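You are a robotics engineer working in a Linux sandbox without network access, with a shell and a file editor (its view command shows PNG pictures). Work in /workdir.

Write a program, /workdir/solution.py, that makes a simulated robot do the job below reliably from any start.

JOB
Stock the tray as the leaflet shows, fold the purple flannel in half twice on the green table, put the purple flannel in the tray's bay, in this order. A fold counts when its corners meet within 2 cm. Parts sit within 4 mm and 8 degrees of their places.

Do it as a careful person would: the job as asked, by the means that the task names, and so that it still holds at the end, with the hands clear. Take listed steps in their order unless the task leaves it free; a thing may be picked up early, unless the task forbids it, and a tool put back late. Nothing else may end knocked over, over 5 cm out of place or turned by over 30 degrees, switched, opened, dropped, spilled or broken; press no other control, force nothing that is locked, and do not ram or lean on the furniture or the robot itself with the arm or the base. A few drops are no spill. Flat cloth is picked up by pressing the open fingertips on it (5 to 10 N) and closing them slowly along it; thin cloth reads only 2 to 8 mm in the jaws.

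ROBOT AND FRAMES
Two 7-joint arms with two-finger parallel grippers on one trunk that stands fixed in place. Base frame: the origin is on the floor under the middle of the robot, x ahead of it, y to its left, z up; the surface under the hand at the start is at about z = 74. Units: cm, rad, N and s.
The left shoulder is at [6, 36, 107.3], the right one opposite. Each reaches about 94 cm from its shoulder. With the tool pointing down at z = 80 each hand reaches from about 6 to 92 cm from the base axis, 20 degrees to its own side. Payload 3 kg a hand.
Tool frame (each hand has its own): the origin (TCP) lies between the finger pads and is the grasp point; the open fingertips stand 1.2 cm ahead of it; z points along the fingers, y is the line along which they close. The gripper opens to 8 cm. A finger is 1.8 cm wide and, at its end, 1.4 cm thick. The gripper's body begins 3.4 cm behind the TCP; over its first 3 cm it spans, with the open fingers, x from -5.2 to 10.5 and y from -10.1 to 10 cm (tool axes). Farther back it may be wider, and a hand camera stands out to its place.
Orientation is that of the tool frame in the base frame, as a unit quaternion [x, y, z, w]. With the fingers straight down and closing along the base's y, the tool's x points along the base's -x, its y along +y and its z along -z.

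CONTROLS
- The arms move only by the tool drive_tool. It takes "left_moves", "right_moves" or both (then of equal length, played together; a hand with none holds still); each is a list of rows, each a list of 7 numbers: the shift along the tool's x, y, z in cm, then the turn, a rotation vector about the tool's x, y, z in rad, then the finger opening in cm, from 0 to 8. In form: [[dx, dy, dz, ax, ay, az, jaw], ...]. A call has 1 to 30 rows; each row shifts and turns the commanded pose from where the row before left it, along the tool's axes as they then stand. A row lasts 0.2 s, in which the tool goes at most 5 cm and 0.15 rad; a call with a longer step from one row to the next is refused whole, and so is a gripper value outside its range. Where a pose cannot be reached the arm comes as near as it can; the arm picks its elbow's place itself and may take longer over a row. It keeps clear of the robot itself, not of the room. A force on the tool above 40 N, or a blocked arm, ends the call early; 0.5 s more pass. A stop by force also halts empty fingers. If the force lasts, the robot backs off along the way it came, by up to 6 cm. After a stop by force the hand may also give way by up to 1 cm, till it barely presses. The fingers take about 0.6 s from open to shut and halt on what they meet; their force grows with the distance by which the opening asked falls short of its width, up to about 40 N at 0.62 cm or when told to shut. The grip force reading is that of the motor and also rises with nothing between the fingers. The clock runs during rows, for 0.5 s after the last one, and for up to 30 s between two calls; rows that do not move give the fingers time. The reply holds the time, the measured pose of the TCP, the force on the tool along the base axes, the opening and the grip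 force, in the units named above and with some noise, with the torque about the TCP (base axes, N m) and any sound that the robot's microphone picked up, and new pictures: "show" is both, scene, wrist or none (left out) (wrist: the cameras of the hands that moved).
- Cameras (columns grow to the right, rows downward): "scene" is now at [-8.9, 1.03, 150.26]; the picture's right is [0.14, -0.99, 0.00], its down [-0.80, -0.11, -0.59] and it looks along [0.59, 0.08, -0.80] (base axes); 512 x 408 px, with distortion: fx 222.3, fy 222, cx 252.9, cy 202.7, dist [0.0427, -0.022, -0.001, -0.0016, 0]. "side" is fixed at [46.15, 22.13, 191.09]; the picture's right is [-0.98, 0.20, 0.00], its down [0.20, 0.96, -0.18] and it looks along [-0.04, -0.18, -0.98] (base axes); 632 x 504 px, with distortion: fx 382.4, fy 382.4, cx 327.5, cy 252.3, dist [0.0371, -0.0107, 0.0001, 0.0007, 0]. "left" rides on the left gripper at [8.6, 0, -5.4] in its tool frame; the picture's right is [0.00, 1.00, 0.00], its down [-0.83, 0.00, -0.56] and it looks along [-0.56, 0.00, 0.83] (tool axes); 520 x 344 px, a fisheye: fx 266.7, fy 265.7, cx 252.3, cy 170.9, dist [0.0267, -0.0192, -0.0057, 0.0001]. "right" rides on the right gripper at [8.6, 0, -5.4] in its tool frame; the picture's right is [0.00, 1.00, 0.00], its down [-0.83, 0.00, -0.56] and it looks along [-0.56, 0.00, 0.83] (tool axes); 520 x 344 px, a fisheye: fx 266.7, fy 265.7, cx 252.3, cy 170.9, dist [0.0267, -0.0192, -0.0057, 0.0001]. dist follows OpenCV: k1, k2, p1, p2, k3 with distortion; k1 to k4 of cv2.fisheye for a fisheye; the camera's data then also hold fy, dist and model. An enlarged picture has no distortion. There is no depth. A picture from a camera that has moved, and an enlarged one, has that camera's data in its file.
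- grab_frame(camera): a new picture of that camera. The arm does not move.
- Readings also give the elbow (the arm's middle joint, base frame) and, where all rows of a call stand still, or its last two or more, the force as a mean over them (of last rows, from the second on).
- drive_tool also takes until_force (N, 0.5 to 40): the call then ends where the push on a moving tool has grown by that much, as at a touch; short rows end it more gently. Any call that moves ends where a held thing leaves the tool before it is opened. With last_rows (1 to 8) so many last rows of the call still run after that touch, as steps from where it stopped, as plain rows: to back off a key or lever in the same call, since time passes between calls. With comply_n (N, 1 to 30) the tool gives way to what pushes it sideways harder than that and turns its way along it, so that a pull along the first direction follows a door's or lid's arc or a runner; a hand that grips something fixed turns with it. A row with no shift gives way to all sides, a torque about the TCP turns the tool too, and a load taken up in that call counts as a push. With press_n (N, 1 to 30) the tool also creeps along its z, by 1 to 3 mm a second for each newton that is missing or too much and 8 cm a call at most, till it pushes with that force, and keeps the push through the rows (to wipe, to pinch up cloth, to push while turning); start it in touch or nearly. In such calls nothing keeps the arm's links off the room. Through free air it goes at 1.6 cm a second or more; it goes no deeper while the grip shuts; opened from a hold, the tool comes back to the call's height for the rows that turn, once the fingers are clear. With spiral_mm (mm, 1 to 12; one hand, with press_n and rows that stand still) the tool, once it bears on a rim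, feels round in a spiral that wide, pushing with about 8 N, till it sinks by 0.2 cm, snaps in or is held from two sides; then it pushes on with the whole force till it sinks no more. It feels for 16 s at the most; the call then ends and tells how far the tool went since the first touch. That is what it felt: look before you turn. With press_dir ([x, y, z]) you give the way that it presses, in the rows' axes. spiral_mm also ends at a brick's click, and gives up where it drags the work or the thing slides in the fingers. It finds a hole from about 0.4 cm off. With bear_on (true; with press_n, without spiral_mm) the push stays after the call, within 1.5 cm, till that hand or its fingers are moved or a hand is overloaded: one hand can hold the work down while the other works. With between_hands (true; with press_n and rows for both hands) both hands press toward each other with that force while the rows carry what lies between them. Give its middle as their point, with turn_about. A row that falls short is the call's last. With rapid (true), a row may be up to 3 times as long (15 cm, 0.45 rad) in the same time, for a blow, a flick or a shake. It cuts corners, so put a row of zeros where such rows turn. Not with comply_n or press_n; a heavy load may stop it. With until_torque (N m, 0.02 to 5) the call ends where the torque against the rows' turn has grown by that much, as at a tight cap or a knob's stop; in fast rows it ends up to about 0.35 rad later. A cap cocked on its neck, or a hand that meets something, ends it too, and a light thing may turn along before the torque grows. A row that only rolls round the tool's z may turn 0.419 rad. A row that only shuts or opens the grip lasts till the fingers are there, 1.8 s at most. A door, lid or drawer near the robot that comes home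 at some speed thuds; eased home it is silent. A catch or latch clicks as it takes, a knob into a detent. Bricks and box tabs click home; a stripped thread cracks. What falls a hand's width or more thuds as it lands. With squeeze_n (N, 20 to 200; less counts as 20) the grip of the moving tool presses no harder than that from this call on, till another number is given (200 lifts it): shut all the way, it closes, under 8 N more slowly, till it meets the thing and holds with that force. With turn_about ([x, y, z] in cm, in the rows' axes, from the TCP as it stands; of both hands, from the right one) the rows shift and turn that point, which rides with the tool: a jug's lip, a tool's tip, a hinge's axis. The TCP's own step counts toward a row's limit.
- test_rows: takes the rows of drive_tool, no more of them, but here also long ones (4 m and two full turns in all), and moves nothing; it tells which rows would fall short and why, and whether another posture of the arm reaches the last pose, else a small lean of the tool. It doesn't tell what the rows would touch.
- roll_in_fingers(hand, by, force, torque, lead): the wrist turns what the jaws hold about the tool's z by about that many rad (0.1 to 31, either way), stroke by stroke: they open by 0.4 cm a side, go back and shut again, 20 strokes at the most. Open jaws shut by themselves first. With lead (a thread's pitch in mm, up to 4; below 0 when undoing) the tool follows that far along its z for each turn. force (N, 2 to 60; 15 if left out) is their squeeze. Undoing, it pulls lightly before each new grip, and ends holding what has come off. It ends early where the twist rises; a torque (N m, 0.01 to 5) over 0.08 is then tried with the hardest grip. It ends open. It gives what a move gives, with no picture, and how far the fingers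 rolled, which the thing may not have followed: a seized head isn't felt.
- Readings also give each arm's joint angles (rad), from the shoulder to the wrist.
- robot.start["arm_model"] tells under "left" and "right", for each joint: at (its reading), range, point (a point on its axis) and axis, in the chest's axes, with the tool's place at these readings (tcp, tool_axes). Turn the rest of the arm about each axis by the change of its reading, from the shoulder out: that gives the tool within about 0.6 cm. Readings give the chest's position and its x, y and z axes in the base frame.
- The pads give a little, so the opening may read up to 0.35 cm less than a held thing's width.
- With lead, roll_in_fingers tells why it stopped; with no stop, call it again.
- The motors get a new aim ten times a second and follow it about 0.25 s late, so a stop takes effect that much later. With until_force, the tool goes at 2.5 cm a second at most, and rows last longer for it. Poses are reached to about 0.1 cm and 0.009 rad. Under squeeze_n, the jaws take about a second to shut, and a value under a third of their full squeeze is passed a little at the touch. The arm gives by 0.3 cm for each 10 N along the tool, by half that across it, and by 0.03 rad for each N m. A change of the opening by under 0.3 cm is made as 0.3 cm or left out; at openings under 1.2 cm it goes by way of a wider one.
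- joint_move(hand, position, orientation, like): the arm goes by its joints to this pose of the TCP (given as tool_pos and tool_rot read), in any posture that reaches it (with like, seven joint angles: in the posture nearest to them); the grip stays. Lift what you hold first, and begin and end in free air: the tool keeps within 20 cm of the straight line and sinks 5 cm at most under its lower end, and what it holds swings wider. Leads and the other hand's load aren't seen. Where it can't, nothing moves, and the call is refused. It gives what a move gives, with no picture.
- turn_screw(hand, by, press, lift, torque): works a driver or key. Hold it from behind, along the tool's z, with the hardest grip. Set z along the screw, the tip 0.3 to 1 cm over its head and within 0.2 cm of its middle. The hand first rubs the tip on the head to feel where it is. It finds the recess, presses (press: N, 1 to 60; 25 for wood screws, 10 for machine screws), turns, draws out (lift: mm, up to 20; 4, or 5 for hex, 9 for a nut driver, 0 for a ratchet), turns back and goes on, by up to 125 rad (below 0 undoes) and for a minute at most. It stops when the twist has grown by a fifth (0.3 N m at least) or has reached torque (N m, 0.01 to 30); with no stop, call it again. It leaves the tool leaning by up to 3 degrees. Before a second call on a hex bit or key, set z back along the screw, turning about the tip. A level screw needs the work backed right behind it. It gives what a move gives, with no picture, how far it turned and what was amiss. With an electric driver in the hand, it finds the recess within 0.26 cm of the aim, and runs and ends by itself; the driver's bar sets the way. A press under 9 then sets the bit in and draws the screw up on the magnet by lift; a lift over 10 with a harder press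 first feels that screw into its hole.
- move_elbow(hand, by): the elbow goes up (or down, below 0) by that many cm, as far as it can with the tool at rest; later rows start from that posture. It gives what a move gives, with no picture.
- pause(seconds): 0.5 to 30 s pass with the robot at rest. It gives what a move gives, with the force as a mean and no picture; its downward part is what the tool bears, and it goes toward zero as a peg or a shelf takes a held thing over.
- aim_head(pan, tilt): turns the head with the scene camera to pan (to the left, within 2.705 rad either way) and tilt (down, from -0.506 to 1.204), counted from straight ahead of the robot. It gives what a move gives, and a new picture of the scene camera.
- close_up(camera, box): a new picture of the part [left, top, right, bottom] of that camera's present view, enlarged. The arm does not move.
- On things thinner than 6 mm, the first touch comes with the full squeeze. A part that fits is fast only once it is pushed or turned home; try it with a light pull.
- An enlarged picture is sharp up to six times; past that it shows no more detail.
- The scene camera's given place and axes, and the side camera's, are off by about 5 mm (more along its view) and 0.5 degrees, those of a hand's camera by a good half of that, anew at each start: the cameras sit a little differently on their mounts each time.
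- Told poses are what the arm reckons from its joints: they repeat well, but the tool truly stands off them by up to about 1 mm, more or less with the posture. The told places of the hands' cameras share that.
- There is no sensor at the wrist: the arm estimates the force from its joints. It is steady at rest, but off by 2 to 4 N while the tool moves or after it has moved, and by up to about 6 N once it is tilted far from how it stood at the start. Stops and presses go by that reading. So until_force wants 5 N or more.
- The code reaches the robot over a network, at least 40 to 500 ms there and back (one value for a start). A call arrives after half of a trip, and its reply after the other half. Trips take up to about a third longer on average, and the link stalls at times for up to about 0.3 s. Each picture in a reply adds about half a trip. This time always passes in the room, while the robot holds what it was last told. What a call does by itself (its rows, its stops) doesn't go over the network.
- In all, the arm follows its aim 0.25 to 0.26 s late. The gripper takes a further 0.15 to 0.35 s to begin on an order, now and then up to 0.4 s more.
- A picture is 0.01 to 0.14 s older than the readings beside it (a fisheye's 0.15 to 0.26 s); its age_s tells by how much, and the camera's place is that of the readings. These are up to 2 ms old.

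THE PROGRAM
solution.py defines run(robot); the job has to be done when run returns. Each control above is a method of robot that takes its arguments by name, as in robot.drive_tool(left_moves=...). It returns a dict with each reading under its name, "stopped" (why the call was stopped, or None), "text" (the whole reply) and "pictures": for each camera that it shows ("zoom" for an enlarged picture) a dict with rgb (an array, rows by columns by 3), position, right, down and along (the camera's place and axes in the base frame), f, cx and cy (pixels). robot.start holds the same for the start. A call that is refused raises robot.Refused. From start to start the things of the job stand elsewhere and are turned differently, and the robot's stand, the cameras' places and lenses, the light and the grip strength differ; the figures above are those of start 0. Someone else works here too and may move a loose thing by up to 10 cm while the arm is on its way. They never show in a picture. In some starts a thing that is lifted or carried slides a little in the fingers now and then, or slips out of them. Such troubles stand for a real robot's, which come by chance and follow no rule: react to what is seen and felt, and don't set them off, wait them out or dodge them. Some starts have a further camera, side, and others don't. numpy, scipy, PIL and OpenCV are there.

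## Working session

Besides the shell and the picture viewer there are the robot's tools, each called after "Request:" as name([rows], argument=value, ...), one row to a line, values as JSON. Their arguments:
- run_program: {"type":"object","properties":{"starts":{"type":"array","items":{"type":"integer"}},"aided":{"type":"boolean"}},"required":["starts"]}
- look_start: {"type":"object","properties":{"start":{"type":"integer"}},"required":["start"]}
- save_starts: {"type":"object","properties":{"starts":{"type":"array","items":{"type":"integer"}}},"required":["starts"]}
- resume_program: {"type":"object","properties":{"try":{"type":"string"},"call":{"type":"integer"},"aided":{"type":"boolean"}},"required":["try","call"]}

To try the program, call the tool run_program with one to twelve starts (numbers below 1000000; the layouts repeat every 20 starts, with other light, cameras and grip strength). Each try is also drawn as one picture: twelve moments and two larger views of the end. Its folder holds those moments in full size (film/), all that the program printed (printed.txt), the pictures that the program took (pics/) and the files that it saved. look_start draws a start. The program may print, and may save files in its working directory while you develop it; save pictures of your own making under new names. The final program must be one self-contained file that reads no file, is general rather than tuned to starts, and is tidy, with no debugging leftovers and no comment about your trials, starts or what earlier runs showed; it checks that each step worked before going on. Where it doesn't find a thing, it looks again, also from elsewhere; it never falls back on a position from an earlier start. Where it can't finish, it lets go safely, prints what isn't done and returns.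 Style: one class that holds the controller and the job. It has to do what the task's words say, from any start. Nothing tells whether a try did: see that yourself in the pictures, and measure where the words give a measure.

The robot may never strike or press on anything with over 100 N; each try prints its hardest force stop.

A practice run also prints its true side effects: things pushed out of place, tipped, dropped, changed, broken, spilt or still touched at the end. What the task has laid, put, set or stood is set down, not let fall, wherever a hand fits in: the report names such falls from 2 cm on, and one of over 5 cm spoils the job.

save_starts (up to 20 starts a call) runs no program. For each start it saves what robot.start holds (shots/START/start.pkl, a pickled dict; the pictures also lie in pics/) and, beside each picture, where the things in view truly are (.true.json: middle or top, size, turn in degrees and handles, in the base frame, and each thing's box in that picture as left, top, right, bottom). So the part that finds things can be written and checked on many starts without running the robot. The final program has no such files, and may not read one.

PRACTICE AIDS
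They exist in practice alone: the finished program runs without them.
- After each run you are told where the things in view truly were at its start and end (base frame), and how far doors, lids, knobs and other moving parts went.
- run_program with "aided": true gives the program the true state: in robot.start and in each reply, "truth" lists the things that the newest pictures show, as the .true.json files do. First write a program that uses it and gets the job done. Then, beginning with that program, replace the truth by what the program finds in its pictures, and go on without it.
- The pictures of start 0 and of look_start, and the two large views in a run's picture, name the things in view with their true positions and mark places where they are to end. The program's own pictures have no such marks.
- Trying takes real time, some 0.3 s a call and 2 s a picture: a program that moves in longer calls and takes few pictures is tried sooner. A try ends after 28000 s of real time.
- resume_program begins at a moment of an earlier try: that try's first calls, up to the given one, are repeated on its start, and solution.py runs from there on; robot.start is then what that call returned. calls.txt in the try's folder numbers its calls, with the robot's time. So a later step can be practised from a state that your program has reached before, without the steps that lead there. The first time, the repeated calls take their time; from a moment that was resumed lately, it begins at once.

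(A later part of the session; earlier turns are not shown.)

View /workdir/v/scene_0.png

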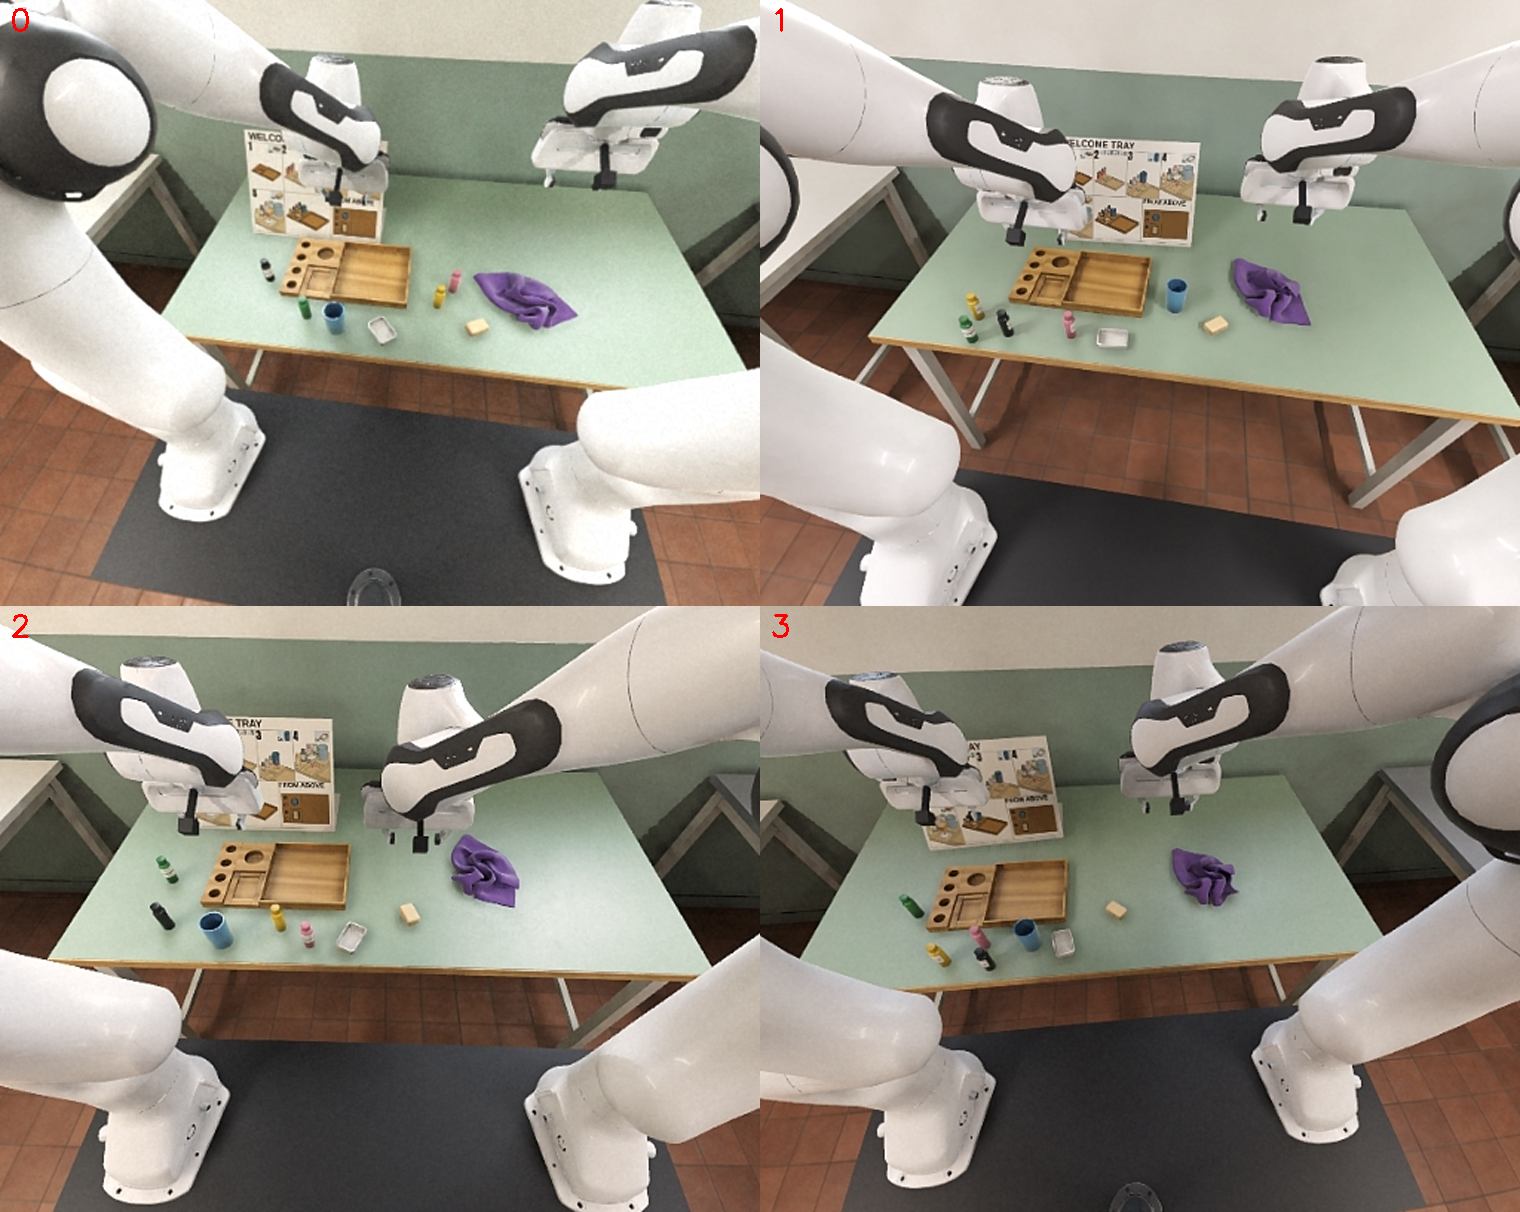

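View /workdir/v/side_0.png

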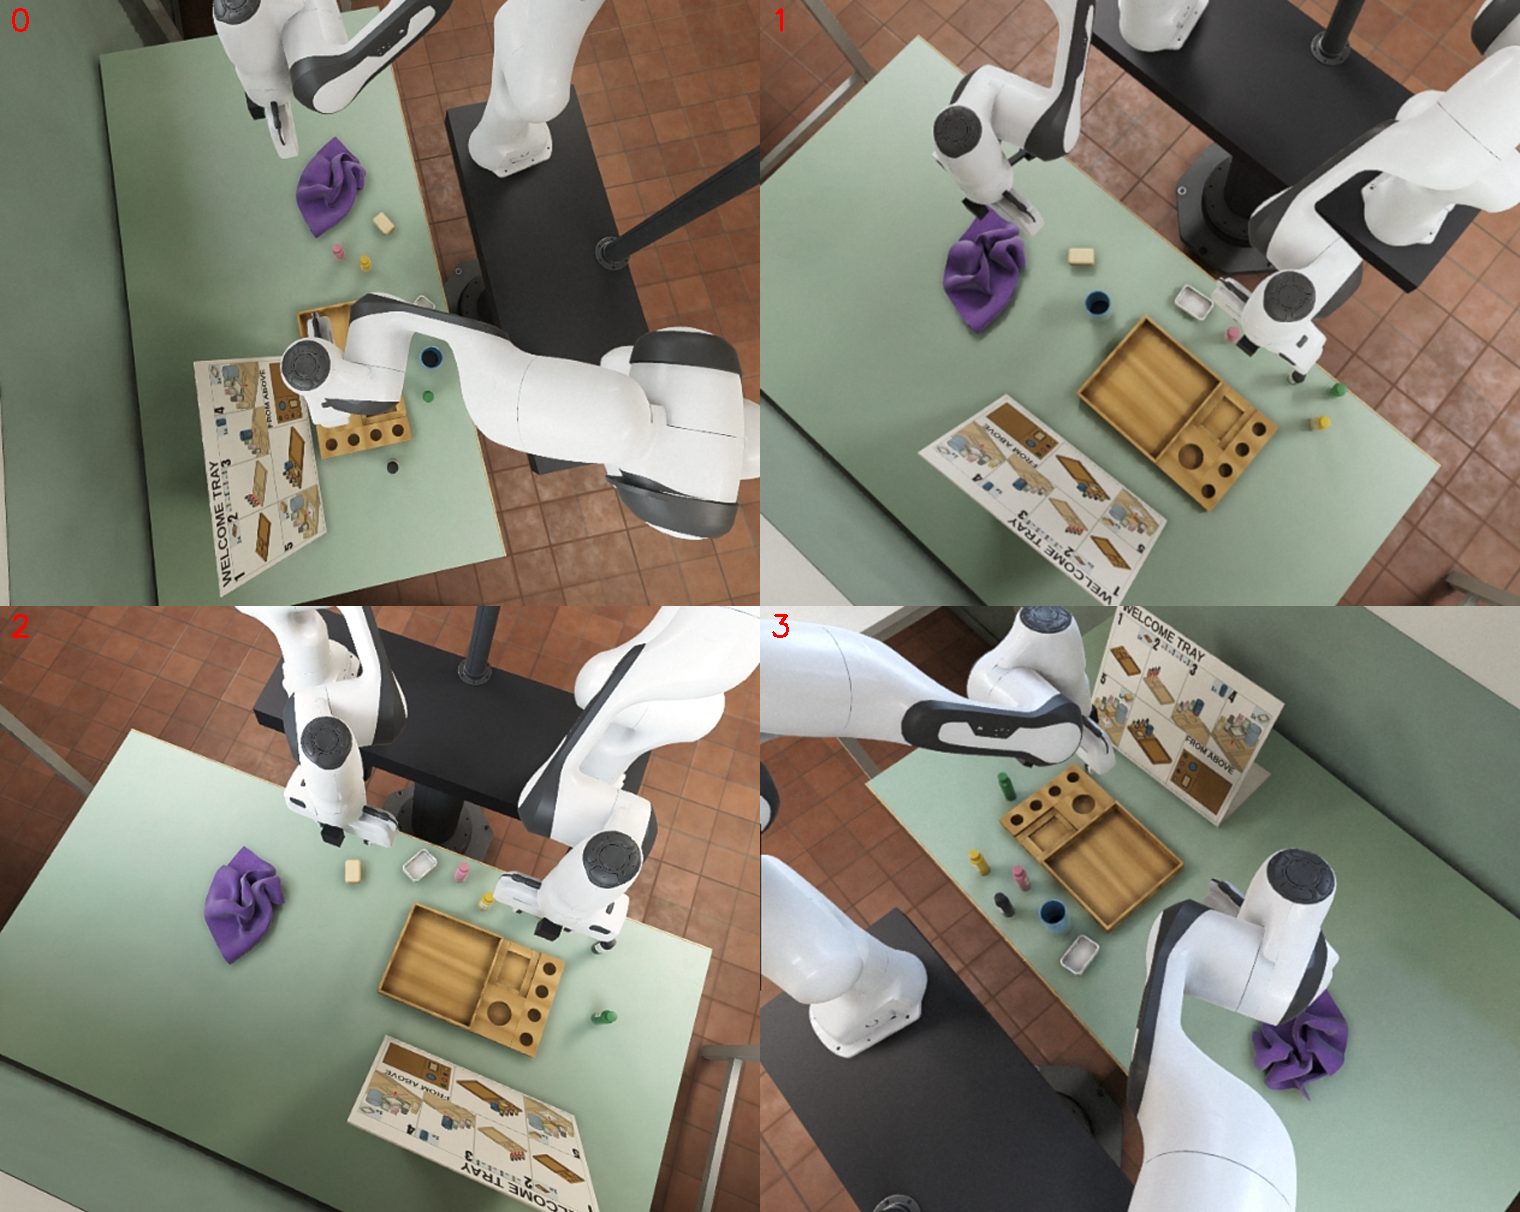

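```bash
cd /workdir; cat > solution.py <<'E'
import numpy as np, cv2, pickle
from scipy.spatial.transform import Rotation as Rot

def pose(r,h): return np.array(r[h+'_tool_pos'],float), Rot.from_quat(r[h+'_tool_rot'])
DOWN=Rot.from_quat([0,1,0,0])
def rows(p0,R0,p1,R1,jaw,n):
    out=[];rv=(R0.inv()*R1).as_rotvec()/n;R=R0
    for i in range(n):
        out.append(list(R.inv().apply((p1-p0)/n))+list(rv)+[jaw]);R=R*Rot.from_rotvec(rv)
    return out
def proj(c,P):
    d=np.array(P,float)-c['position'];x=d@c['right'];y=d@c['down'];z=d@c['along']
    return c['cx']+c['f']*x/z,c['cy']+c['f']*y/z
def run(robot):
    r=robot.start
    T={t['name']:t for t in r['truth']} if isinstance(r['truth'],list) else r['truth']
    print(r['truth'])
    a=rows(*pose(r,'left'),np.array([35,65,112.]),DOWN,8,16)
    b=rows(*pose(r,'right'),np.array([35,-65,112.]),DOWN,8,16)
    r=robot.drive_tool(left_moves=a,right_moves=b,show='scene')
    print(r['text'])
    T={t['name']:t for t in r['truth']}
    L=T['leaflet']
    b=L['box']
    z=robot.close_up(camera='scene',box=b)
    print(z['text'],{k:v for k,v in z['pictures']['zoom'].items() if k!='rgb'},z['pictures']['zoom']['rgb'].shape)
    w=b[2]-b[0];h=b[3]-b[1]
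    for bx in ([b[0],b[1],b[0]+w*.55,b[1]+h*.6],[b[0]+w*.45,b[1],b[2],b[1]+h*.6],[b[0],b[1]+h*.45,b[0]+w*.55,b[3]],[b[0]+w*.45,b[1]+h*.45,b[2],b[3]]):
        z=robot.close_up(camera='scene',box=[int(v) for v in bx])
        print(z['pictures']['zoom']['rgb'].shape,z['pictures']['zoom']['f'])
    z=robot.close_up(camera='scene',box=T['welcome tray']['box'])
    z=robot.close_up(camera='scene',box=T['purple flannel']['box'])
E
```

```text
(no output)
```

Request:
run_program(starts=[0,1,2], aided=true)

```text
start 0: the program crashed; ended at 4 s after 1 calls; force stops 0; side effects: none; picture: runs/002_start0/film.png
truly, at the start (base frame, cm): little green bottle middle [38.7, 25.9, 78.0], turned 131.0 degrees; little pink bottle middle [53.0, -13.8, 78.0], turned 29.0 degrees; little black bottle middle [50.1, 39.7, 78.0], turned -39.0 degrees; little yellow bottle middle [46.9, -9.5, 78.0], turned 63.0 degrees; blue tumbler middle [36.1, 17.1, 78.0], turned -81.0 degrees; soap dish middle [35.9, 4.8, 75.0], turned 129.0 degrees; guest soap middle [40.2, -19.8, 75.2], turned 29.0 degrees; purple flannel middle [51.2, -33.7, 75.5], its own corners [[45.9, -31.4, 74.3], [48.0, -47.5, 74.4], [53.7, -43.0, 75.0], [59.5, -22.6, 74.3]], 39% lying open; green table top [68.4, -10.0, 74.0], turned -90.0 degrees; tray's bay top [55.4, 9.9, 74.6], turned -90.0 degrees; welcome tray middle [55.4, 17.0, 75.4], turned -90.0 degrees; leaflet middle [77.8, 30.3, 87.3], turned -90.0 degrees
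truly, at the end (base frame, cm): little green bottle middle [38.7, 25.9, 78.0], turned 131.0 degrees; little pink bottle middle [53.0, -13.8, 78.0], turned 29.0 degrees; little black bottle middle [50.1, 39.7, 78.0], turned -39.0 degrees; little yellow bottle middle [46.9, -9.5, 78.0], turned 63.0 degrees; blue tumbler middle [36.1, 17.1, 78.0], turned -81.0 degrees; soap dish middle [35.9, 4.8, 75.0], turned 129.0 degrees; guest soap middle [40.2, -19.8, 75.2], turned 29.0 degrees; purple flannel middle [51.2, -33.7, 75.5], its own corners [[45.9, -31.4, 74.3], [48.0, -47.5, 74.4], [53.7, -43.0, 75.0], [59.5, -22.6, 74.3]], 39% lying open; green table top [68.4, -10.0, 74.0], turned -90.0 degrees; tray's bay top [55.4, 9.9, 74.6], turned -90.0 degrees
': 'little yellow bottle', 'centre': [46.9, -9.5, 78.0], 'size': [2.7, 2.7, 8.0], 'yaw': 63.0, 'tilt': 0, 'foot_top_z': [74.0, 82.0]}, {'name': 'blue tumbler', 'centre': [36.1, 17.1, 78.0], 'size': [5.4, 5.3, 8.0], 'yaw': -81.0, 'tilt': 0, 'foot_top_z': [74.0, 82.0]}, {'name': 'soap dish', 'centre': [35.9, 4.8, 75.0], 'size': [5.0, 7.4, 2.0], 'yaw': 129.0, 'tilt': 0, 'foot_top_z': [74.0, 76.0]}, {'name': 'guest soap', 'centre': [40.2, -19.8, 75.2], 'size': [3.6, 5.6, 2.4], 'yaw': 29.0, 'tilt': 0, 'foot_top_z': [74.0, 76.4]}, {'name': 'purple flannel', 'centre': [51.2, -33.7, 75.5], 'corners': [[61.1, -33.9, 74.5], [58.4, -20.0, 74.6], [42.1, -35.5, 74.3], [48.0, -47.5, 74.4]], 'top_z': 79.1, 'own_corners': [[45.9, -31.4, 74.3], [48.0, -47.5, 74.4], [53.7, -43.0, 75.0], [59.5, -22.6, 74.3]], 'lies_open': 0.39}, {'name': 'green table', 'top': [68.4, -10.0, 74.0], 'size': [148.0, 78.0], 'yaw': -90.0}, {'name': "tray's bay", 'top': [55.4, 9.9, 74.6], 'size': [20.0, 20.4], 'yaw': -90.0}, {'name': 'welcome tray', 'centre': [55.4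, 17.0, 75.4], 'size': [36.0, 22.0, 2.8], 'yaw': -90.0, 'tilt': 0, 'foot_top_z': [74.0, 76.8]}, {'name': 'leaflet', 'centre': [77.8, 30.3, 87.3], 'size': [42.0, 19.3, 26.5], 'yaw': -90.0, 'tilt': 0, 'foot_top_z': [74.0, 100.5]}]
t: 3.8
left_tool_pos: [35.07, 65.08, 112.06]
left_tool_rot: [0.001, 1.0, -0.001, 0.001]
left_ft_force: [-1.3, 1.0, -0.7]
left_ft_torque: [0.03, -0.21, 0.02]
left_finger_gap: 8.0
left_grip_force: 0.0
left_joint angles: [-0.236, -0.515, -0.478, 2.396, -0.243, 1.22, -0.578]
left_elbow: [-3.8, 37.51, 138.4]
right_tool_pos: [34.9, -65.06, 111.88]
right_tool_rot: [-0.001, 1.0, 0.002, 0.0]
right_ft_force: [0.7, -0.6, -1.1]
right_ft_torque: [-0.09, 0.35, 0.19]
right_finger_gap: 8.0
right_grip_force: 0.1
right_joint angles: [-0.305, -0.504, -0.424, 2.405, -0.211, 1.211, -0.607]
right_elbow: [-3.31, -36.59, 138.6]
left joints allow a turn about the tool's z of: [3.84, -2.967]
right joints allow a turn about the tool's z of: [2.967, -3.84]
chest position: [0.02, 0.01, 107.31]
chest axes: [[1.0, 0.0001, -0.0002], [-0.0001, 1.0, 0.0], [0.0002, 0.0, 1.0]]
head pan, tilt: [0.136, 0.934]
Traceback (most recent call last):
  File "solution.py", line 23, in run
    L=T['leaflet']
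      ~^^^^^^^^^^^
KeyError: 'leaflet'

start 1: the program crashed; ended at 4 s after 1 calls; force stops 0; side effects: none; picture: runs/002_start1/film.png
truly, at the start (base frame, cm): little green bottle middle [46.1, 49.2, 78.0], turned -56.0 degrees; little pink bottle middle [51.2, 25.7, 78.0], turned 8.0 degrees; little black bottle middle [49.3, 41.3, 78.0], turned 30.0 degrees; little yellow bottle middle [53.4, 50.7, 78.0], turned 14.0 degrees; blue tumbler middle [64.8, 0.9, 78.0], turned -139.0 degrees; soap dish middle [50.6, 15.1, 75.0], turned -174.0 degrees; guest soap middle [58.8, -10.0, 75.2], turned 40.0 degrees; purple flannel middle [73.5, -24.1, 75.7], its own corners [[69.6, -19.5, 74.3], [63.4, -34.2, 74.4], [72.5, -31.4, 75.1], [85.6, -18.3, 74.3]], 38% lying open; green table top [83.4, 0.0, 74.0], turned -90.0 degrees; tray's bay top [70.4, 19.9, 74.6], turned -90.0 degrees; welcome tray middle [70.4, 27.0, 75.4], turned -90.0 degrees
truly, at the end (base frame, cm): little green bottle middle [46.1, 49.2, 78.0], turned -56.0 degrees; little pink bottle middle [51.2, 25.7, 78.0], turned 8.0 degrees; little black bottle middle [49.3, 41.3, 78.0], turned 30.0 degrees; little yellow bottle middle [53.4, 50.7, 78.0], turned 14.0 degrees; blue tumbler middle [64.8, 0.9, 78.0], turned -139.0 degrees; soap dish middle [50.6, 15.1, 75.0], turned -174.0 degrees; guest soap middle [58.8, -10.0, 75.2], turned 40.0 degrees; purple flannel middle [73.5, -24.1, 75.7], its own corners [[69.6, -19.5, 74.3], [63.4, -34.2, 74.4], [72.5, -31.4, 75.1], [85.6, -18.3, 74.3]], 38% lying open; green table top [83.4, 0.0, 74.0], turned -90.0 degrees; tray's bay top [70.4, 19.9, 74.6], turned -90.0 degrees
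lack bottle', 'centre': [49.3, 41.3, 78.0], 'size': [2.7, 2.7, 8.0], 'yaw': 30.0, 'tilt': 0, 'foot_top_z': [74.0, 82.0]}, {'name': 'little yellow bottle', 'centre': [53.4, 50.7, 78.0], 'size': [2.7, 2.7, 8.0], 'yaw': 14.0, 'tilt': 0, 'foot_top_z': [74.0, 82.0]}, {'name': 'blue tumbler', 'centre': [64.8, 0.9, 78.0], 'size': [5.4, 5.3, 8.0], 'yaw': -139.0, 'tilt': 0, 'foot_top_z': [74.0, 82.0]}, {'name': 'soap dish', 'centre': [50.6, 15.1, 75.0], 'size': [5.0, 7.4, 2.0], 'yaw': -174.0, 'tilt': 0, 'foot_top_z': [74.0, 76.0]}, {'name': 'guest soap', 'centre': [58.8, -10.0, 75.2], 'size': [3.6, 5.6, 2.4], 'yaw': 40.0, 'tilt': 0, 'foot_top_z': [74.0, 76.4]}, {'name': 'purple flannel', 'centre': [73.5, -24.1, 75.7], 'corners': [[82.4, -28.7, 74.4], [85.7, -15.5, 74.4], [66.5, -19.5, 76.6], [63.4, -34.2, 74.4]], 'top_z': 79.7, 'own_corners': [[69.6, -19.5, 74.3], [63.4, -34.2, 74.4], [72.5, -31.4, 75.1], [85.6, -18.3, 74.3]], 'lies_open': 0.38}, {'name': 'green table', 'top': [83.4, 0.0, 74.0], 'size': [148.0, 78.0], 'yaw': -90.0}, {'name': "tray's bay", 'top': [70.4, 19.9, 74.6], 'size': [20.0, 20.4], 'yaw': -90.0}, {'name': 'welcome tray', 'centre': [70.4, 27.0, 75.4], 'size': [36.0, 22.0, 2.8], 'yaw': -90.0, 'tilt': 0, 'foot_top_z': [74.0, 76.8]}]
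t: 3.8
left_tool_pos: [35.04, 65.05, 112.05]
left_tool_rot: [0.0, 1.0, -0.001, 0.0]
left_ft_force: [-1.4, -1.1, 0.0]
left_ft_torque: [-0.02, -0.1, -0.04]
left_finger_gap: 8.0
left_grip_force: 0.0
left_joint angles: [-0.286, -0.504, -0.436, 2.398, -0.218, 1.216, -0.599]
left_elbow: [-3.4, 36.91, 138.61]
right_tool_pos: [35.08, -65.1, 112.01]
right_tool_rot: [0.0, 1.0, 0.001, 0.001]
right_ft_force: [1.0, 1.6, -1.3]
right_ft_torque: [-0.43, -0.13, 0.11]
right_finger_gap: 8.0
right_grip_force: 0.1
right_joint angles: [-0.264, -0.51, -0.456, 2.398, -0.227, 1.216, -0.586]
right_elbow: [-3.62, -37.21, 138.5]
left joints allow a turn about the tool's z of: [3.84, -2.967]
right joints allow a turn about the tool's z of: [2.967, -3.84]
chest position: [0.02, -0.0, 107.29]
chest axes: [[1.0, -0.0001, -0.0002], [0.0001, 1.0, 0.0001], [0.0002, -0.0001, 1.0]]
head pan, tilt: [0.152, 0.794]
Traceback (most recent call last):
  File "solution.py", line 23, in run
    L=T['leaflet']
      ~^^^^^^^^^^^
KeyError: 'leaflet'

start 2: the program crashed; ended at 4 s after 1 calls; force stops 0; side effects: none; picture: runs/002_start2/film.png
truly, at the start (base frame, cm): little green bottle middle [58.2, 55.4, 78.0], turned -56.0 degrees; little pink bottle middle [39.1, 16.6, 78.0], turned -89.0 degrees; little black bottle middle [43.3, 51.1, 78.0], turned 84.0 degrees; little yellow bottle middle [43.6, 24.1, 78.0], turned 106.0 degrees; blue tumbler middle [39.4, 37.2, 78.0], turned -2.0 degrees; soap dish middle [40.3, 6.8, 75.0], turned 65.0 degrees; guest soap middle [47.7, -7.1, 75.2], turned -67.0 degrees; purple flannel middle [63.6, -27.2, 75.5], its own corners [[61.7, -21.7, 74.3], [51.4, -34.0, 74.4], [57.7, -36.2, 74.3], [76.8, -26.6, 74.3]], 39% lying open; green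 table top [73.4, 0.0, 74.0], turned -90.0 degrees; tray's bay top [60.4, 19.8, 74.6], turned -90.0 degrees; welcome tray middle [60.4, 27.0, 75.4], turned -90.0 degrees; leaflet middle [88.6, 35.3, 87.3], turned -90.0 degrees
truly, at the end (base frame, cm): little green bottle middle [58.2, 55.4, 78.0], turned -56.0 degrees; little pink bottle middle [39.1, 16.6, 78.0], turned -89.0 degrees; little black bottle middle [43.3, 51.1, 78.0], turned 84.0 degrees; little yellow bottle middle [43.6, 24.1, 78.0], turned 106.0 degrees; blue tumbler middle [39.4, 37.2, 78.0], turned -2.0 degrees; soap dish middle [40.3, 6.8, 75.0], turned 65.0 degrees; guest soap middle [47.7, -7.1, 75.2], turned -67.0 degrees; purple flannel middle [63.6, -27.2, 75.5], its own corners [[61.7, -21.7, 74.3], [51.4, -34.0, 74.4], [57.7, -36.2, 74.3], [76.8, -26.6, 74.3]], 39% lying open; green table top [73.4, 0.0, 74.0], turned -90.0 degrees; tray's bay top [60.4, 19.8, 74.6], turned -90.0 degrees
.0]}, {'name': 'little yellow bottle', 'centre': [43.6, 24.1, 78.0], 'size': [2.7, 2.7, 8.0], 'yaw': 106.0, 'tilt': 0, 'foot_top_z': [74.0, 82.0]}, {'name': 'blue tumbler', 'centre': [39.4, 37.2, 78.0], 'size': [5.4, 5.3, 8.0], 'yaw': -2.0, 'tilt': 0, 'foot_top_z': [74.0, 82.0]}, {'name': 'soap dish', 'centre': [40.3, 6.8, 75.0], 'size': [5.0, 7.4, 2.0], 'yaw': 65.0, 'tilt': 0, 'foot_top_z': [74.0, 76.0]}, {'name': 'guest soap', 'centre': [47.7, -7.1, 75.2], 'size': [3.6, 5.6, 2.4], 'yaw': -67.0, 'tilt': 0, 'foot_top_z': [74.0, 76.4]}, {'name': 'purple flannel', 'centre': [63.6, -27.2, 75.5], 'corners': [[78.2, -24.0, 74.4], [59.6, -19.5, 75.4], [51.4, -34.0, 74.4], [69.3, -35.0, 74.4]], 'top_z': 79.1, 'own_corners': [[61.7, -21.7, 74.3], [51.4, -34.0, 74.4], [57.7, -36.2, 74.3], [76.8, -26.6, 74.3]],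 'lies_open': 0.39}, {'name': 'green table', 'top': [73.4, 0.0, 74.0], 'size': [148.0, 78.0], 'yaw': -90.0}, {'name': "tray's bay", 'top': [60.4, 19.8, 74.6], 'size': [20.0, 20.4], 'yaw': -90.0}, {'name': 'welcome tray', 'centre': [60.4, 27.0, 75.4], 'size': [36.0, 22.0, 2.8], 'yaw': -90.0, 'tilt': 0, 'foot_top_z': [74.0, 76.8]}, {'name': 'leaflet', 'centre': [88.6, 35.3, 87.3], 'size': [42.0, 19.3, 26.5], 'yaw': -90.0, 'tilt': 0, 'foot_top_z': [74.0, 100.5]}]
t: 3.9
left_tool_pos: [35.07, 65.08, 112.04]
left_tool_rot: [0.0, 1.0, -0.001, 0.001]
left_ft_force: [-0.5, 0.0, 0.9]
left_ft_torque: [-0.03, -0.24, 0.04]
left_finger_gap: 8.0
left_grip_force: 0.1
left_joint angles: [-0.325, -0.496, -0.405, 2.398, -0.199, 1.211, -0.614]
left_elbow: [-3.0, 36.39, 138.7]
right_tool_pos: [35.03, -65.02, 111.95]
right_tool_rot: [0.0, 1.0, 0.003, 0.0]
right_ft_force: [1.5, 0.9, -0.7]
right_ft_torque: [-0.19, 0.38, -0.07]
right_finger_gap: 8.0
right_grip_force: 0.0
right_joint angles: [0.024, -0.606, -0.689, 2.389, -0.384, 1.267, -0.452]
right_elbow: [-6.59, -41.6, 136.91]
left joints allow a turn about the tool's z of: [3.84, -2.967]
right joints allow a turn about the tool's z of: [2.793, -3.84]
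chest position: [-0.0, -0.01, 107.32]
chest axes: [[1.0, 0.0, -0.0002], [0.0, 1.0, 0.0], [0.0002, 0.0, 1.0]]
head pan, tilt: [0.024, 0.908]
Traceback (most recent call last):
  File "solution.py", line 23, in run
    L=T['leaflet']
      ~^^^^^^^^^^^
KeyError: 'leaflet'
```

Request:
run_program(starts=[0,2], aided=true)

```text
start 0: the program ran to its end; ended at 5 s after 8 calls; force stops 0; side effects: none; picture: runs/003_start0/film.png
truly, at the start (base frame, cm): little green bottle middle [38.7, 25.9, 78.0], turned 131.0 degrees; little pink bottle middle [53.0, -13.8, 78.0], turned 29.0 degrees; little black bottle middle [50.1, 39.7, 78.0], turned -39.0 degrees; little yellow bottle middle [46.9, -9.5, 78.0], turned 63.0 degrees; blue tumbler middle [36.1, 17.1, 78.0], turned -81.0 degrees; soap dish middle [35.9, 4.8, 75.0], turned 129.0 degrees; guest soap middle [40.2, -19.8, 75.2], turned 29.0 degrees; purple flannel middle [51.2, -33.7, 75.5], its own corners [[45.9, -31.4, 74.3], [48.0, -47.5, 74.4], [53.7, -43.0, 75.0], [59.5, -22.6, 74.3]], 39% lying open; green table top [68.4, -10.0, 74.0], turned -90.0 degrees; tray's bay top [55.4, 9.9, 74.6], turned -90.0 degrees; welcome tray middle [55.4, 17.0, 75.4], turned -90.0 degrees; leaflet middle [77.8, 30.3, 87.3], turned -90.0 degrees
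truly, at the end (base frame, cm): little green bottle middle [38.7, 25.9, 78.0], turned 131.0 degrees; little pink bottle middle [53.0, -13.8, 78.0], turned 29.0 degrees; little black bottle middle [50.1, 39.7, 78.0], turned -39.0 degrees; little yellow bottle middle [46.9, -9.5, 78.0], turned 63.0 degrees; blue tumbler middle [36.1, 17.1, 78.0], turned -81.0 degrees; soap dish middle [35.9, 4.8, 75.0], turned 129.0 degrees; guest soap middle [40.2, -19.8, 75.2], turned 29.0 degrees; purple flannel middle [51.2, -33.7, 75.5], its own corners [[45.9, -31.4, 74.3], [48.0, -47.5, 74.4], [53.7, -43.0, 75.0], [59.5, -22.6, 74.3]], 39% lying open; green table top [68.4, -10.0, 74.0], turned -90.0 degrees; tray's bay top [55.4, 9.9, 74.6], turned -90.0 degrees
(410, 512, 3) 956.6
(410, 512, 3) 1910.6
(410, 512, 3) 1906.6
(410, 512, 3) 1903.8
(410, 512, 3) 1901.2
(410, 512, 3) 1140.7
(410, 512, 3) 1140.7

start 2: the program ran to its end; ended at 7 s after 8 calls; force stops 0; side effects: none; picture: runs/003_start2/film.png
truly, at the start (base frame, cm): little green bottle middle [58.2, 55.4, 78.0], turned -56.0 degrees; little pink bottle middle [39.1, 16.6, 78.0], turned -89.0 degrees; little black bottle middle [43.3, 51.1, 78.0], turned 84.0 degrees; little yellow bottle middle [43.6, 24.1, 78.0], turned 106.0 degrees; blue tumbler middle [39.4, 37.2, 78.0], turned -2.0 degrees; soap dish middle [40.3, 6.8, 75.0], turned 65.0 degrees; guest soap middle [47.7, -7.1, 75.2], turned -67.0 degrees; purple flannel middle [63.6, -27.2, 75.5], its own corners [[61.7, -21.7, 74.3], [51.4, -34.0, 74.4], [57.7, -36.2, 74.3], [76.8, -26.6, 74.3]], 39% lying open; green table top [73.4, 0.0, 74.0], turned -90.0 degrees; tray's bay top [60.4, 19.8, 74.6], turned -90.0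 degrees; welcome tray middle [60.4, 27.0, 75.4], turned -90.0 degrees; leaflet middle [88.6, 35.3, 87.3], turned -90.0 degrees
truly, at the end (base frame, cm): little green bottle middle [58.2, 55.4, 78.0], turned -56.0 degrees; little pink bottle middle [39.1, 16.6, 78.0], turned -89.0 degrees; little black bottle middle [43.3, 51.1, 78.0], turned 84.0 degrees; little yellow bottle middle [43.6, 24.1, 78.0], turned 106.0 degrees; blue tumbler middle [39.4, 37.2, 78.0], turned -2.0 degrees; soap dish middle [40.3, 6.8, 75.0], turned 65.0 degrees; guest soap middle [47.7, -7.1, 75.2], turned -67.0 degrees; purple flannel middle [63.6, -27.2, 75.5], its own corners [[61.7, -21.7, 74.3], [51.4, -34.0, 74.4], [57.7, -36.2, 74.3], [76.8, -26.6, 74.3]], 39% lying open; green table top [73.4, 0.0, 74.0], turned -90.0 degrees; tray's bay top [60.4, 19.8, 74.6], turned -90.0 degrees
(410, 512, 3) 1100.2
(410, 512, 3) 2194.9
(410, 512, 3) 2195.6
(410, 512, 3) 2191.1
(410, 512, 3) 2191.1
(410, 512, 3) 1309.8
(410, 512, 3) 1309.8
```

```bash
cd /workdir; ls runs/003_start0/pics; cat > m.py <<'E'
#!/usr/bin/env python3
# m.py out cols width files...
import sys,cv2,numpy as np,os
out,cols,w=sys.argv[1],int(sys.argv[2]),int(sys.argv[3]);ims=[]
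for f in sys.argv[4:]:
    im=cv2.imread(f);s=w/im.shape[1]
    im=cv2.resize(im,None,fx=s,fy=s,interpolation=cv2.INTER_CUBIC if s>1 else cv2.INTER_AREA)
    cv2.putText(im,os.path.basename(f)[:-4],(3,12),0,0.42,(0,0,255),1);ims.append(im)
h=max(i.shape[0] for i in ims)
ims=[cv2.copyMakeBorder(i,0,h-i.shape[0],0,w-i.shape[1],0) for i in ims]
while len(ims)%cols: ims.append(np.zeros_like(ims[0]))
cv2.imwrite(out,np.vstack([np.hstack(ims[i:i+cols]) for i in range(0,len(ims),cols)]))
E
python3 m.py v/a.png 2 700 runs/003_start0/pics/00[3-6]_zoom.png;python3 m.py v/b.png 3 512 runs/003_start0/pics/00[278]_zoom.png runs/003_start2/pics/00[278]_zoom.png
```

```text
000_left.json
000_left.png
000_right.json
000_right.png
000_scene.json
000_scene.png
000_side.json
000_side.png
001_scene.json
001_scene.png
002_zoom.json
002_zoom.png
003_zoom.json
003_zoom.png
004_zoom.json
004_zoom.png
005_zoom.json
005_zoom.png
006_zoom.json
006_zoom.png
007_zoom.json
007_zoom.png
008_zoom.json
008_zoom.png
```

View /workdir/v/a.png

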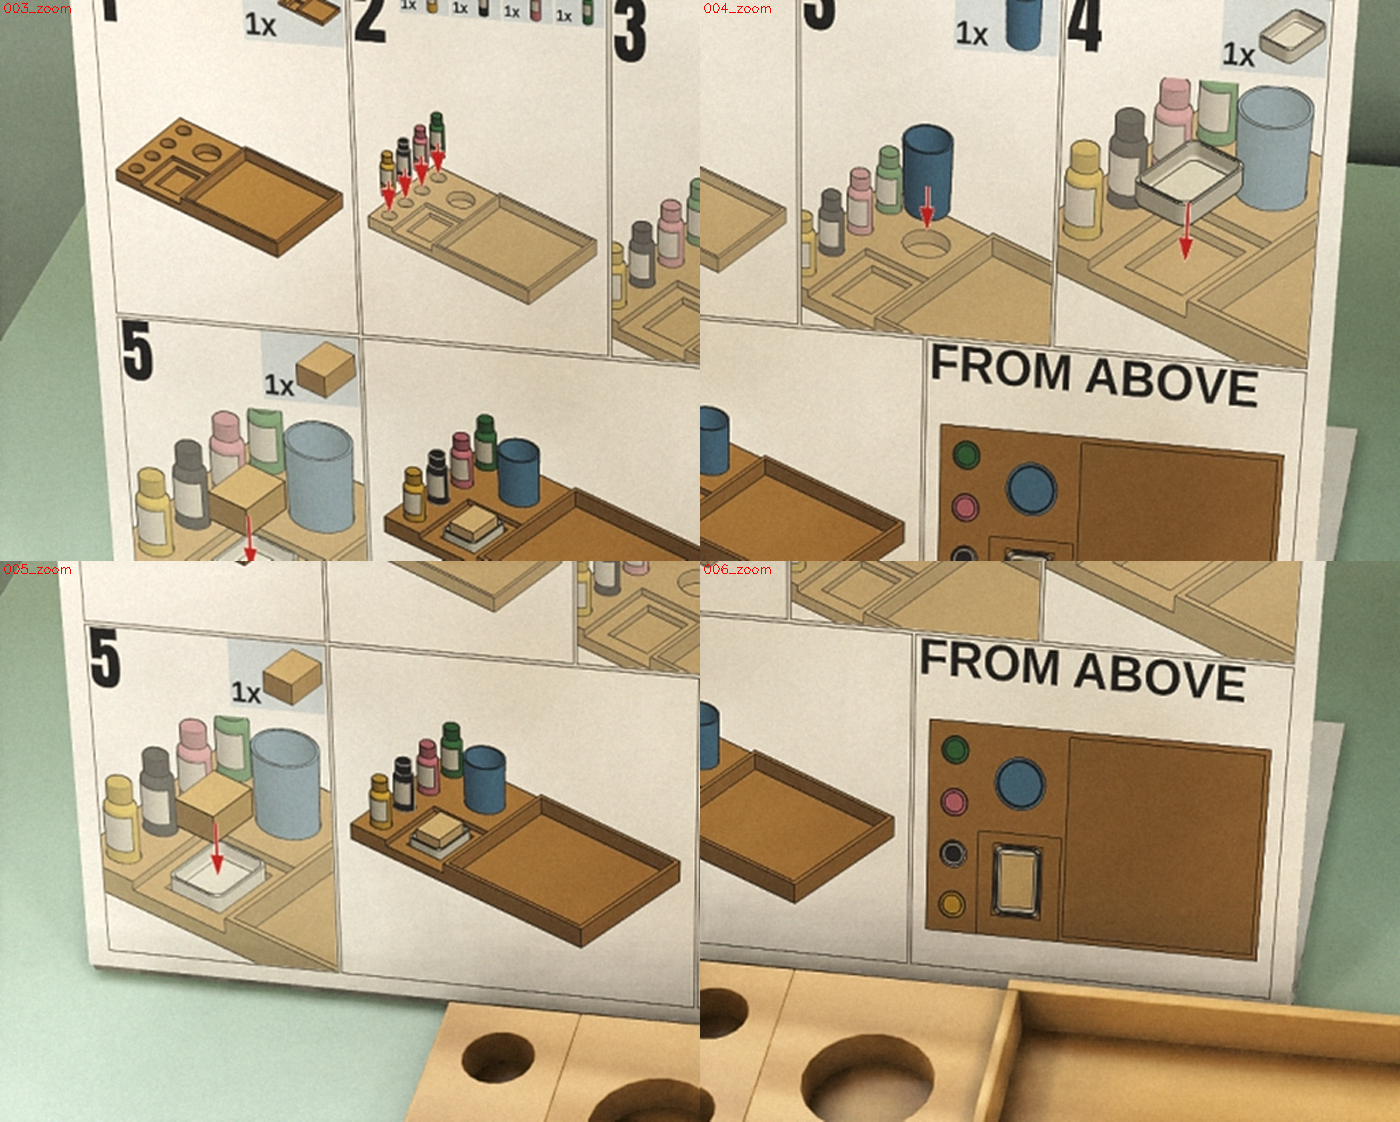

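View /workdir/v/b.png

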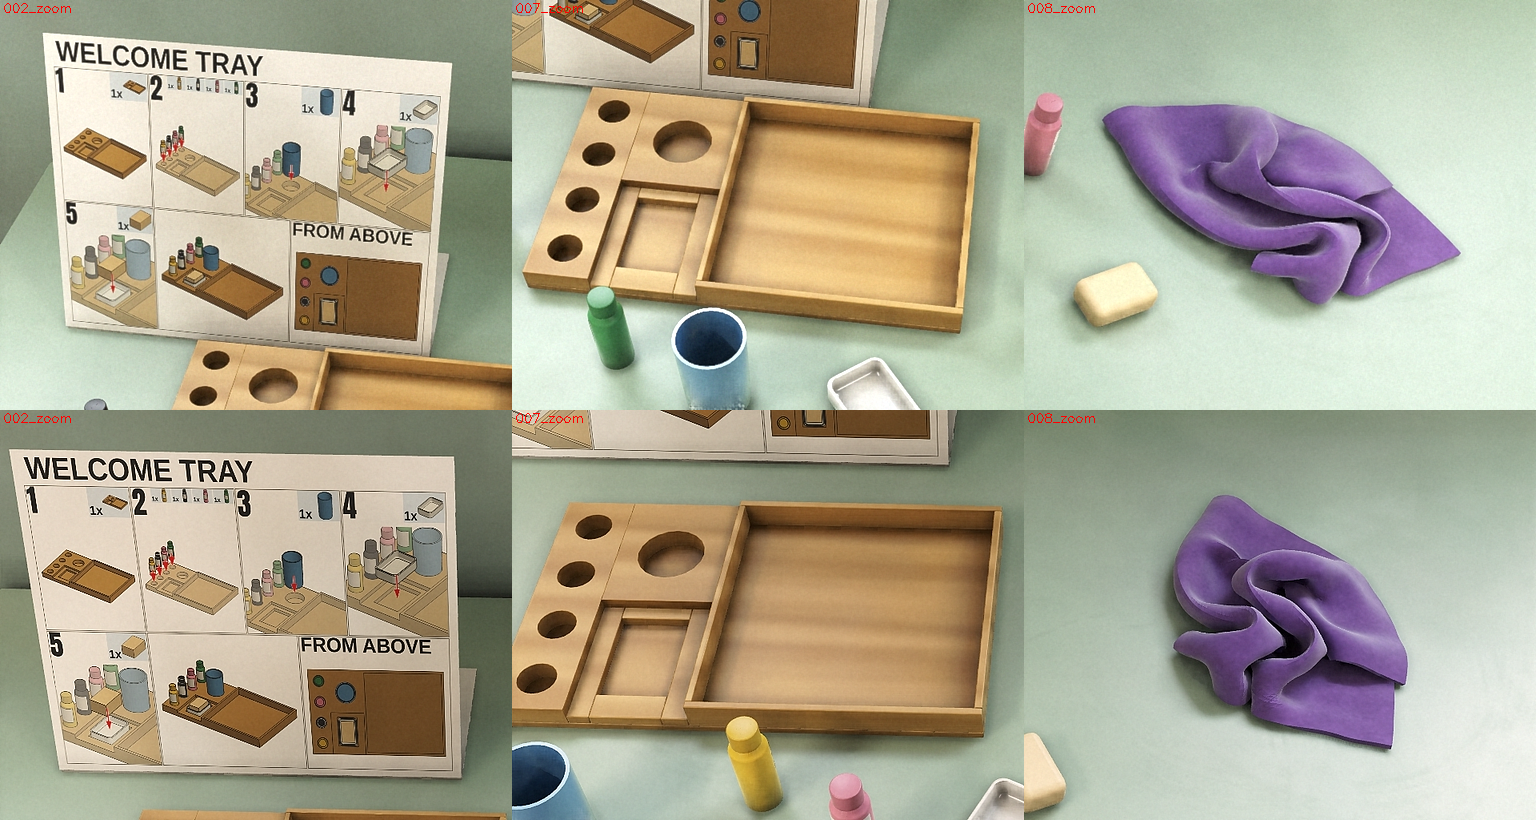

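```bash
cd /workdir; cat > base.py <<'E'
import numpy as np, cv2, pickle, math, time
from scipy.spatial.transform import Rotation as Rot
DOWN=Rot.from_quat([0,1,0,0])
def ori(yaw=0,tilt=0,roll=0):
    """yaw about base z; tilt>0: fingers lean toward the camera-far side (tool -x); degrees"""
    return Rot.from_euler('z',yaw,degrees=True)*DOWN*Rot.from_euler('y',-tilt,degrees=True)*Rot.from_euler('x',roll,degrees=True)
LOG=open('log.txt','w')
def log(*a): print(*a,file=LOG,flush=True)
np.set_printoptions(precision=2,suppress=True,linewidth=200)
class Dev:
    def __init__(s,robot):
        s.robot=robot;s.r=robot.start;s.jaw={h:s.r[h+'_finger_gap'] for h in('left','right')}
        for h in s.jaw:
            if s.r[h+'_grip_force']>5: s.jaw[h]=0
        s.T={};s.take(s.r);s.cam=s.r['pictures'].get('scene')
    def take(s,r):
        if 'left_tool_pos' in r: s.r=r
        for t in r.get('truth',[]): s.T[t['name']]=t
        if 'scene' in r['pictures']: s.cam=r['pictures']['scene']
        return r
    def pos(s,h): return np.array(s.r[h+'_tool_pos'],float)
    def rot(s,h): return Rot.from_quat(s.r[h+'_tool_rot'])
    def st(s,tag=''):
        r=s.r
        log(tag,'t',r['t'],r['stopped'],*[f"| {h[0]} {s.pos(h)} F{np.array(r[h+'_ft_force'])} gap {r[h+'_finger_gap']} g {r[h+'_grip_force']}" for h in('left','right')])
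    def go(s,step=4.,astep=.14,hold=0,**kw):
        """left/right = list of (pos,rot,jaw) waypoints"""
        W={h:kw.pop(h) for h in('left','right') if h in kw}
        for h in W:
            if isinstance(W[h],tuple): W[h]=[W[h]]
        cur={h:(s.pos(h),s.rot(h),s.jaw[h]) for h in W};rows={h:[] for h in W}
        for k in range(len(next(iter(W.values())))):
            n=1;tg={}
            for h in W:
                w=tuple(W[h][k])+(None,None);p,R,j=cur[h]
                tg[h]=(p if w[0] is None else np.array(w[0],float),R if w[1] is None else w[1],j if w[2] is None else w[2])
                n=max(n,math.ceil(np.linalg.norm(tg[h][0]-p)/step),math.ceil((R.inv()*tg[h][1]).magnitude()/astep))
            for h in W:
                p,R,j=cur[h];rv=(R.inv()*tg[h][1]).as_rotvec()/n
                for i in range(n):
                    rows[h].append([*R.inv().apply((tg[h][0]-p)/n),*rv,tg[h][2]]);R=R*Rot.from_rotvec(rv)
                cur[h]=tg[h]
        for h in W:
            s.jaw[h]=cur[h][2];rows[h]+=[[0]*6+[s.jaw[h]]]*hold
        N=len(next(iter(rows.values())))
        for i in range(0,N,30):
            s.take(s.robot.drive_tool(**{h+'_moves':rows[h][i:i+30] for h in W},**kw))
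            if s.r['stopped']: break
        return s.r
    def pinch(s,hs,n=8,force=7,to=0):
        if isinstance(hs,str): hs=[hs]
        a={h+'_moves':[[0]*6+[s.jaw[h]]]*3+[[0]*6+[j] for j in np.linspace(s.jaw[h],to,n+1)[1:]]+[[0]*6+[to]]*2 for h in hs}
        for h in hs:s.jaw[h]=to
        s.take(s.robot.drive_tool(**a,press_n=force))
    def zoom(s,P,w=100,cam='scene'):
        c=s.cam if cam=='scene' else s.take(s.robot.grab_frame(camera=cam))['pictures'][cam]
        d=np.array(P,float)-c['position'];z=d@c['along']
        u=c['cx']+c['f']*(d@c['right'])/z;v=c['cy']+c['f']*(d@c['down'])/z
        h=w*.8
        r=s.take(s.robot.close_up(camera=cam,box=[int(u-w/2),int(v-h/2),int(u+w/2),int(v+h/2)]))
        return r['pictures']['zoom']
    def fl(s,tag=''):
        t=s.T['purple flannel'];log(tag,'own',t['own_corners'],'open',t.get('lies_open'),'top',t['top_z'],{k:v for k,v in t.items() if k not in('name','own_corners','corners','lies_open','top_z','box')})
        return np.array(t['own_corners'])
E
cat > e1.py <<'E'
def run(robot):
    s=Dev(robot)
    s.go(left=([35,65,112],DOWN,8),right=([45,-65,105],DOWN,8))
    s.take(robot.aim_head(pan=-0.4,tilt=0.85))
    C=s.fl()
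    c=C[1];m=np.array(s.T['purple flannel']['centre'])
    d=(m-c)[:2];d/=np.linalg.norm(d)
    yaw=np.degrees(np.arctan2(d[1],d[0]))-90
    g=np.r_[c[:2]+d*2.0,0]
    s.go(right=[(g+[0,0,85],ori(yaw),4),(g+[0,0,77],)],show='wrist');s.st('above')
    s.go(right=(g+[0,0,73],),step=.5,until_force=5,show='wrist');s.st('touch')
    s.pinch('right');s.st('pinch');log(s.r['text'])
    s.zoom(g+[0,0,74],60)
    s.take(robot.grab_frame(camera='right'))
    s.go(right=(g+[0,0,82],),step=2,show='wrist');s.st('lift')
    s.zoom(g+[0,0,74],100);s.fl()
    s.go(right=([52,-35,122],ori(0)),step=3,show='both');s.st('lift')
    s.zoom([52,-35,100],180);s.fl()
    s.take(robot.pause(seconds=2))
    s.zoom([52,-35,100],180);s.fl()
E
cat base.py e1.py > solution.py
```

```text
(no output)
```

Request:
run_program(starts=[0], aided=true)

```text
start 0: the program ran to its end; ended at 27 s after 13 calls; force stops 0; side effects: hk face cloth is still touched; picture: runs/004_start0/film.png
truly, at the start (base frame, cm): little green bottle middle [38.7, 25.9, 78.0], turned 131.0 degrees; little pink bottle middle [53.0, -13.8, 78.0], turned 29.0 degrees; little black bottle middle [50.1, 39.7, 78.0], turned -39.0 degrees; little yellow bottle middle [46.9, -9.5, 78.0], turned 63.0 degrees; blue tumbler middle [36.1, 17.1, 78.0], turned -81.0 degrees; soap dish middle [35.9, 4.8, 75.0], turned 129.0 degrees; guest soap middle [40.2, -19.8, 75.2], turned 29.0 degrees; purple flannel middle [51.2, -33.7, 75.5], its own corners [[45.9, -31.4, 74.3], [48.0, -47.5, 74.4], [53.7, -43.0, 75.0], [59.5, -22.6, 74.3]], 39% lying open; green table top [68.4, -10.0, 74.0], turned -90.0 degrees; tray's bay top [55.4, 9.9, 74.6], turned -90.0 degrees; welcome tray middle [55.4, 17.0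, 75.4], turned -90.0 degrees; leaflet middle [77.8, 30.3, 87.3], turned -90.0 degrees
truly, at the end (base frame, cm): little green bottle middle [38.7, 25.9, 78.0], turned 131.0 degrees; little pink bottle middle [53.0, -13.8, 78.0], turned 29.0 degrees; little black bottle middle [50.1, 39.7, 78.0], turned -39.0 degrees; little yellow bottle middle [46.9, -9.5, 78.0], turned 63.0 degrees; blue tumbler middle [36.1, 17.1, 78.0], turned -81.0 degrees; soap dish middle [35.9, 4.8, 75.0], turned 129.0 degrees; guest soap middle [40.2, -19.8, 75.2], turned 29.0 degrees; purple flannel middle [52.1, -34.7, 100.8], its own corners [[52.2, -38.4, 94.9], [52.0, -35.0, 120.7], [57.9, -30.6, 94.8], [53.8, -31.9, 81.1]], 15% lying open; green table top [68.4, -10.0, 74.0], turned -90.0 degrees; tray's bay top [55.4, 9.9, 74.6], turned -90.0 degrees
```

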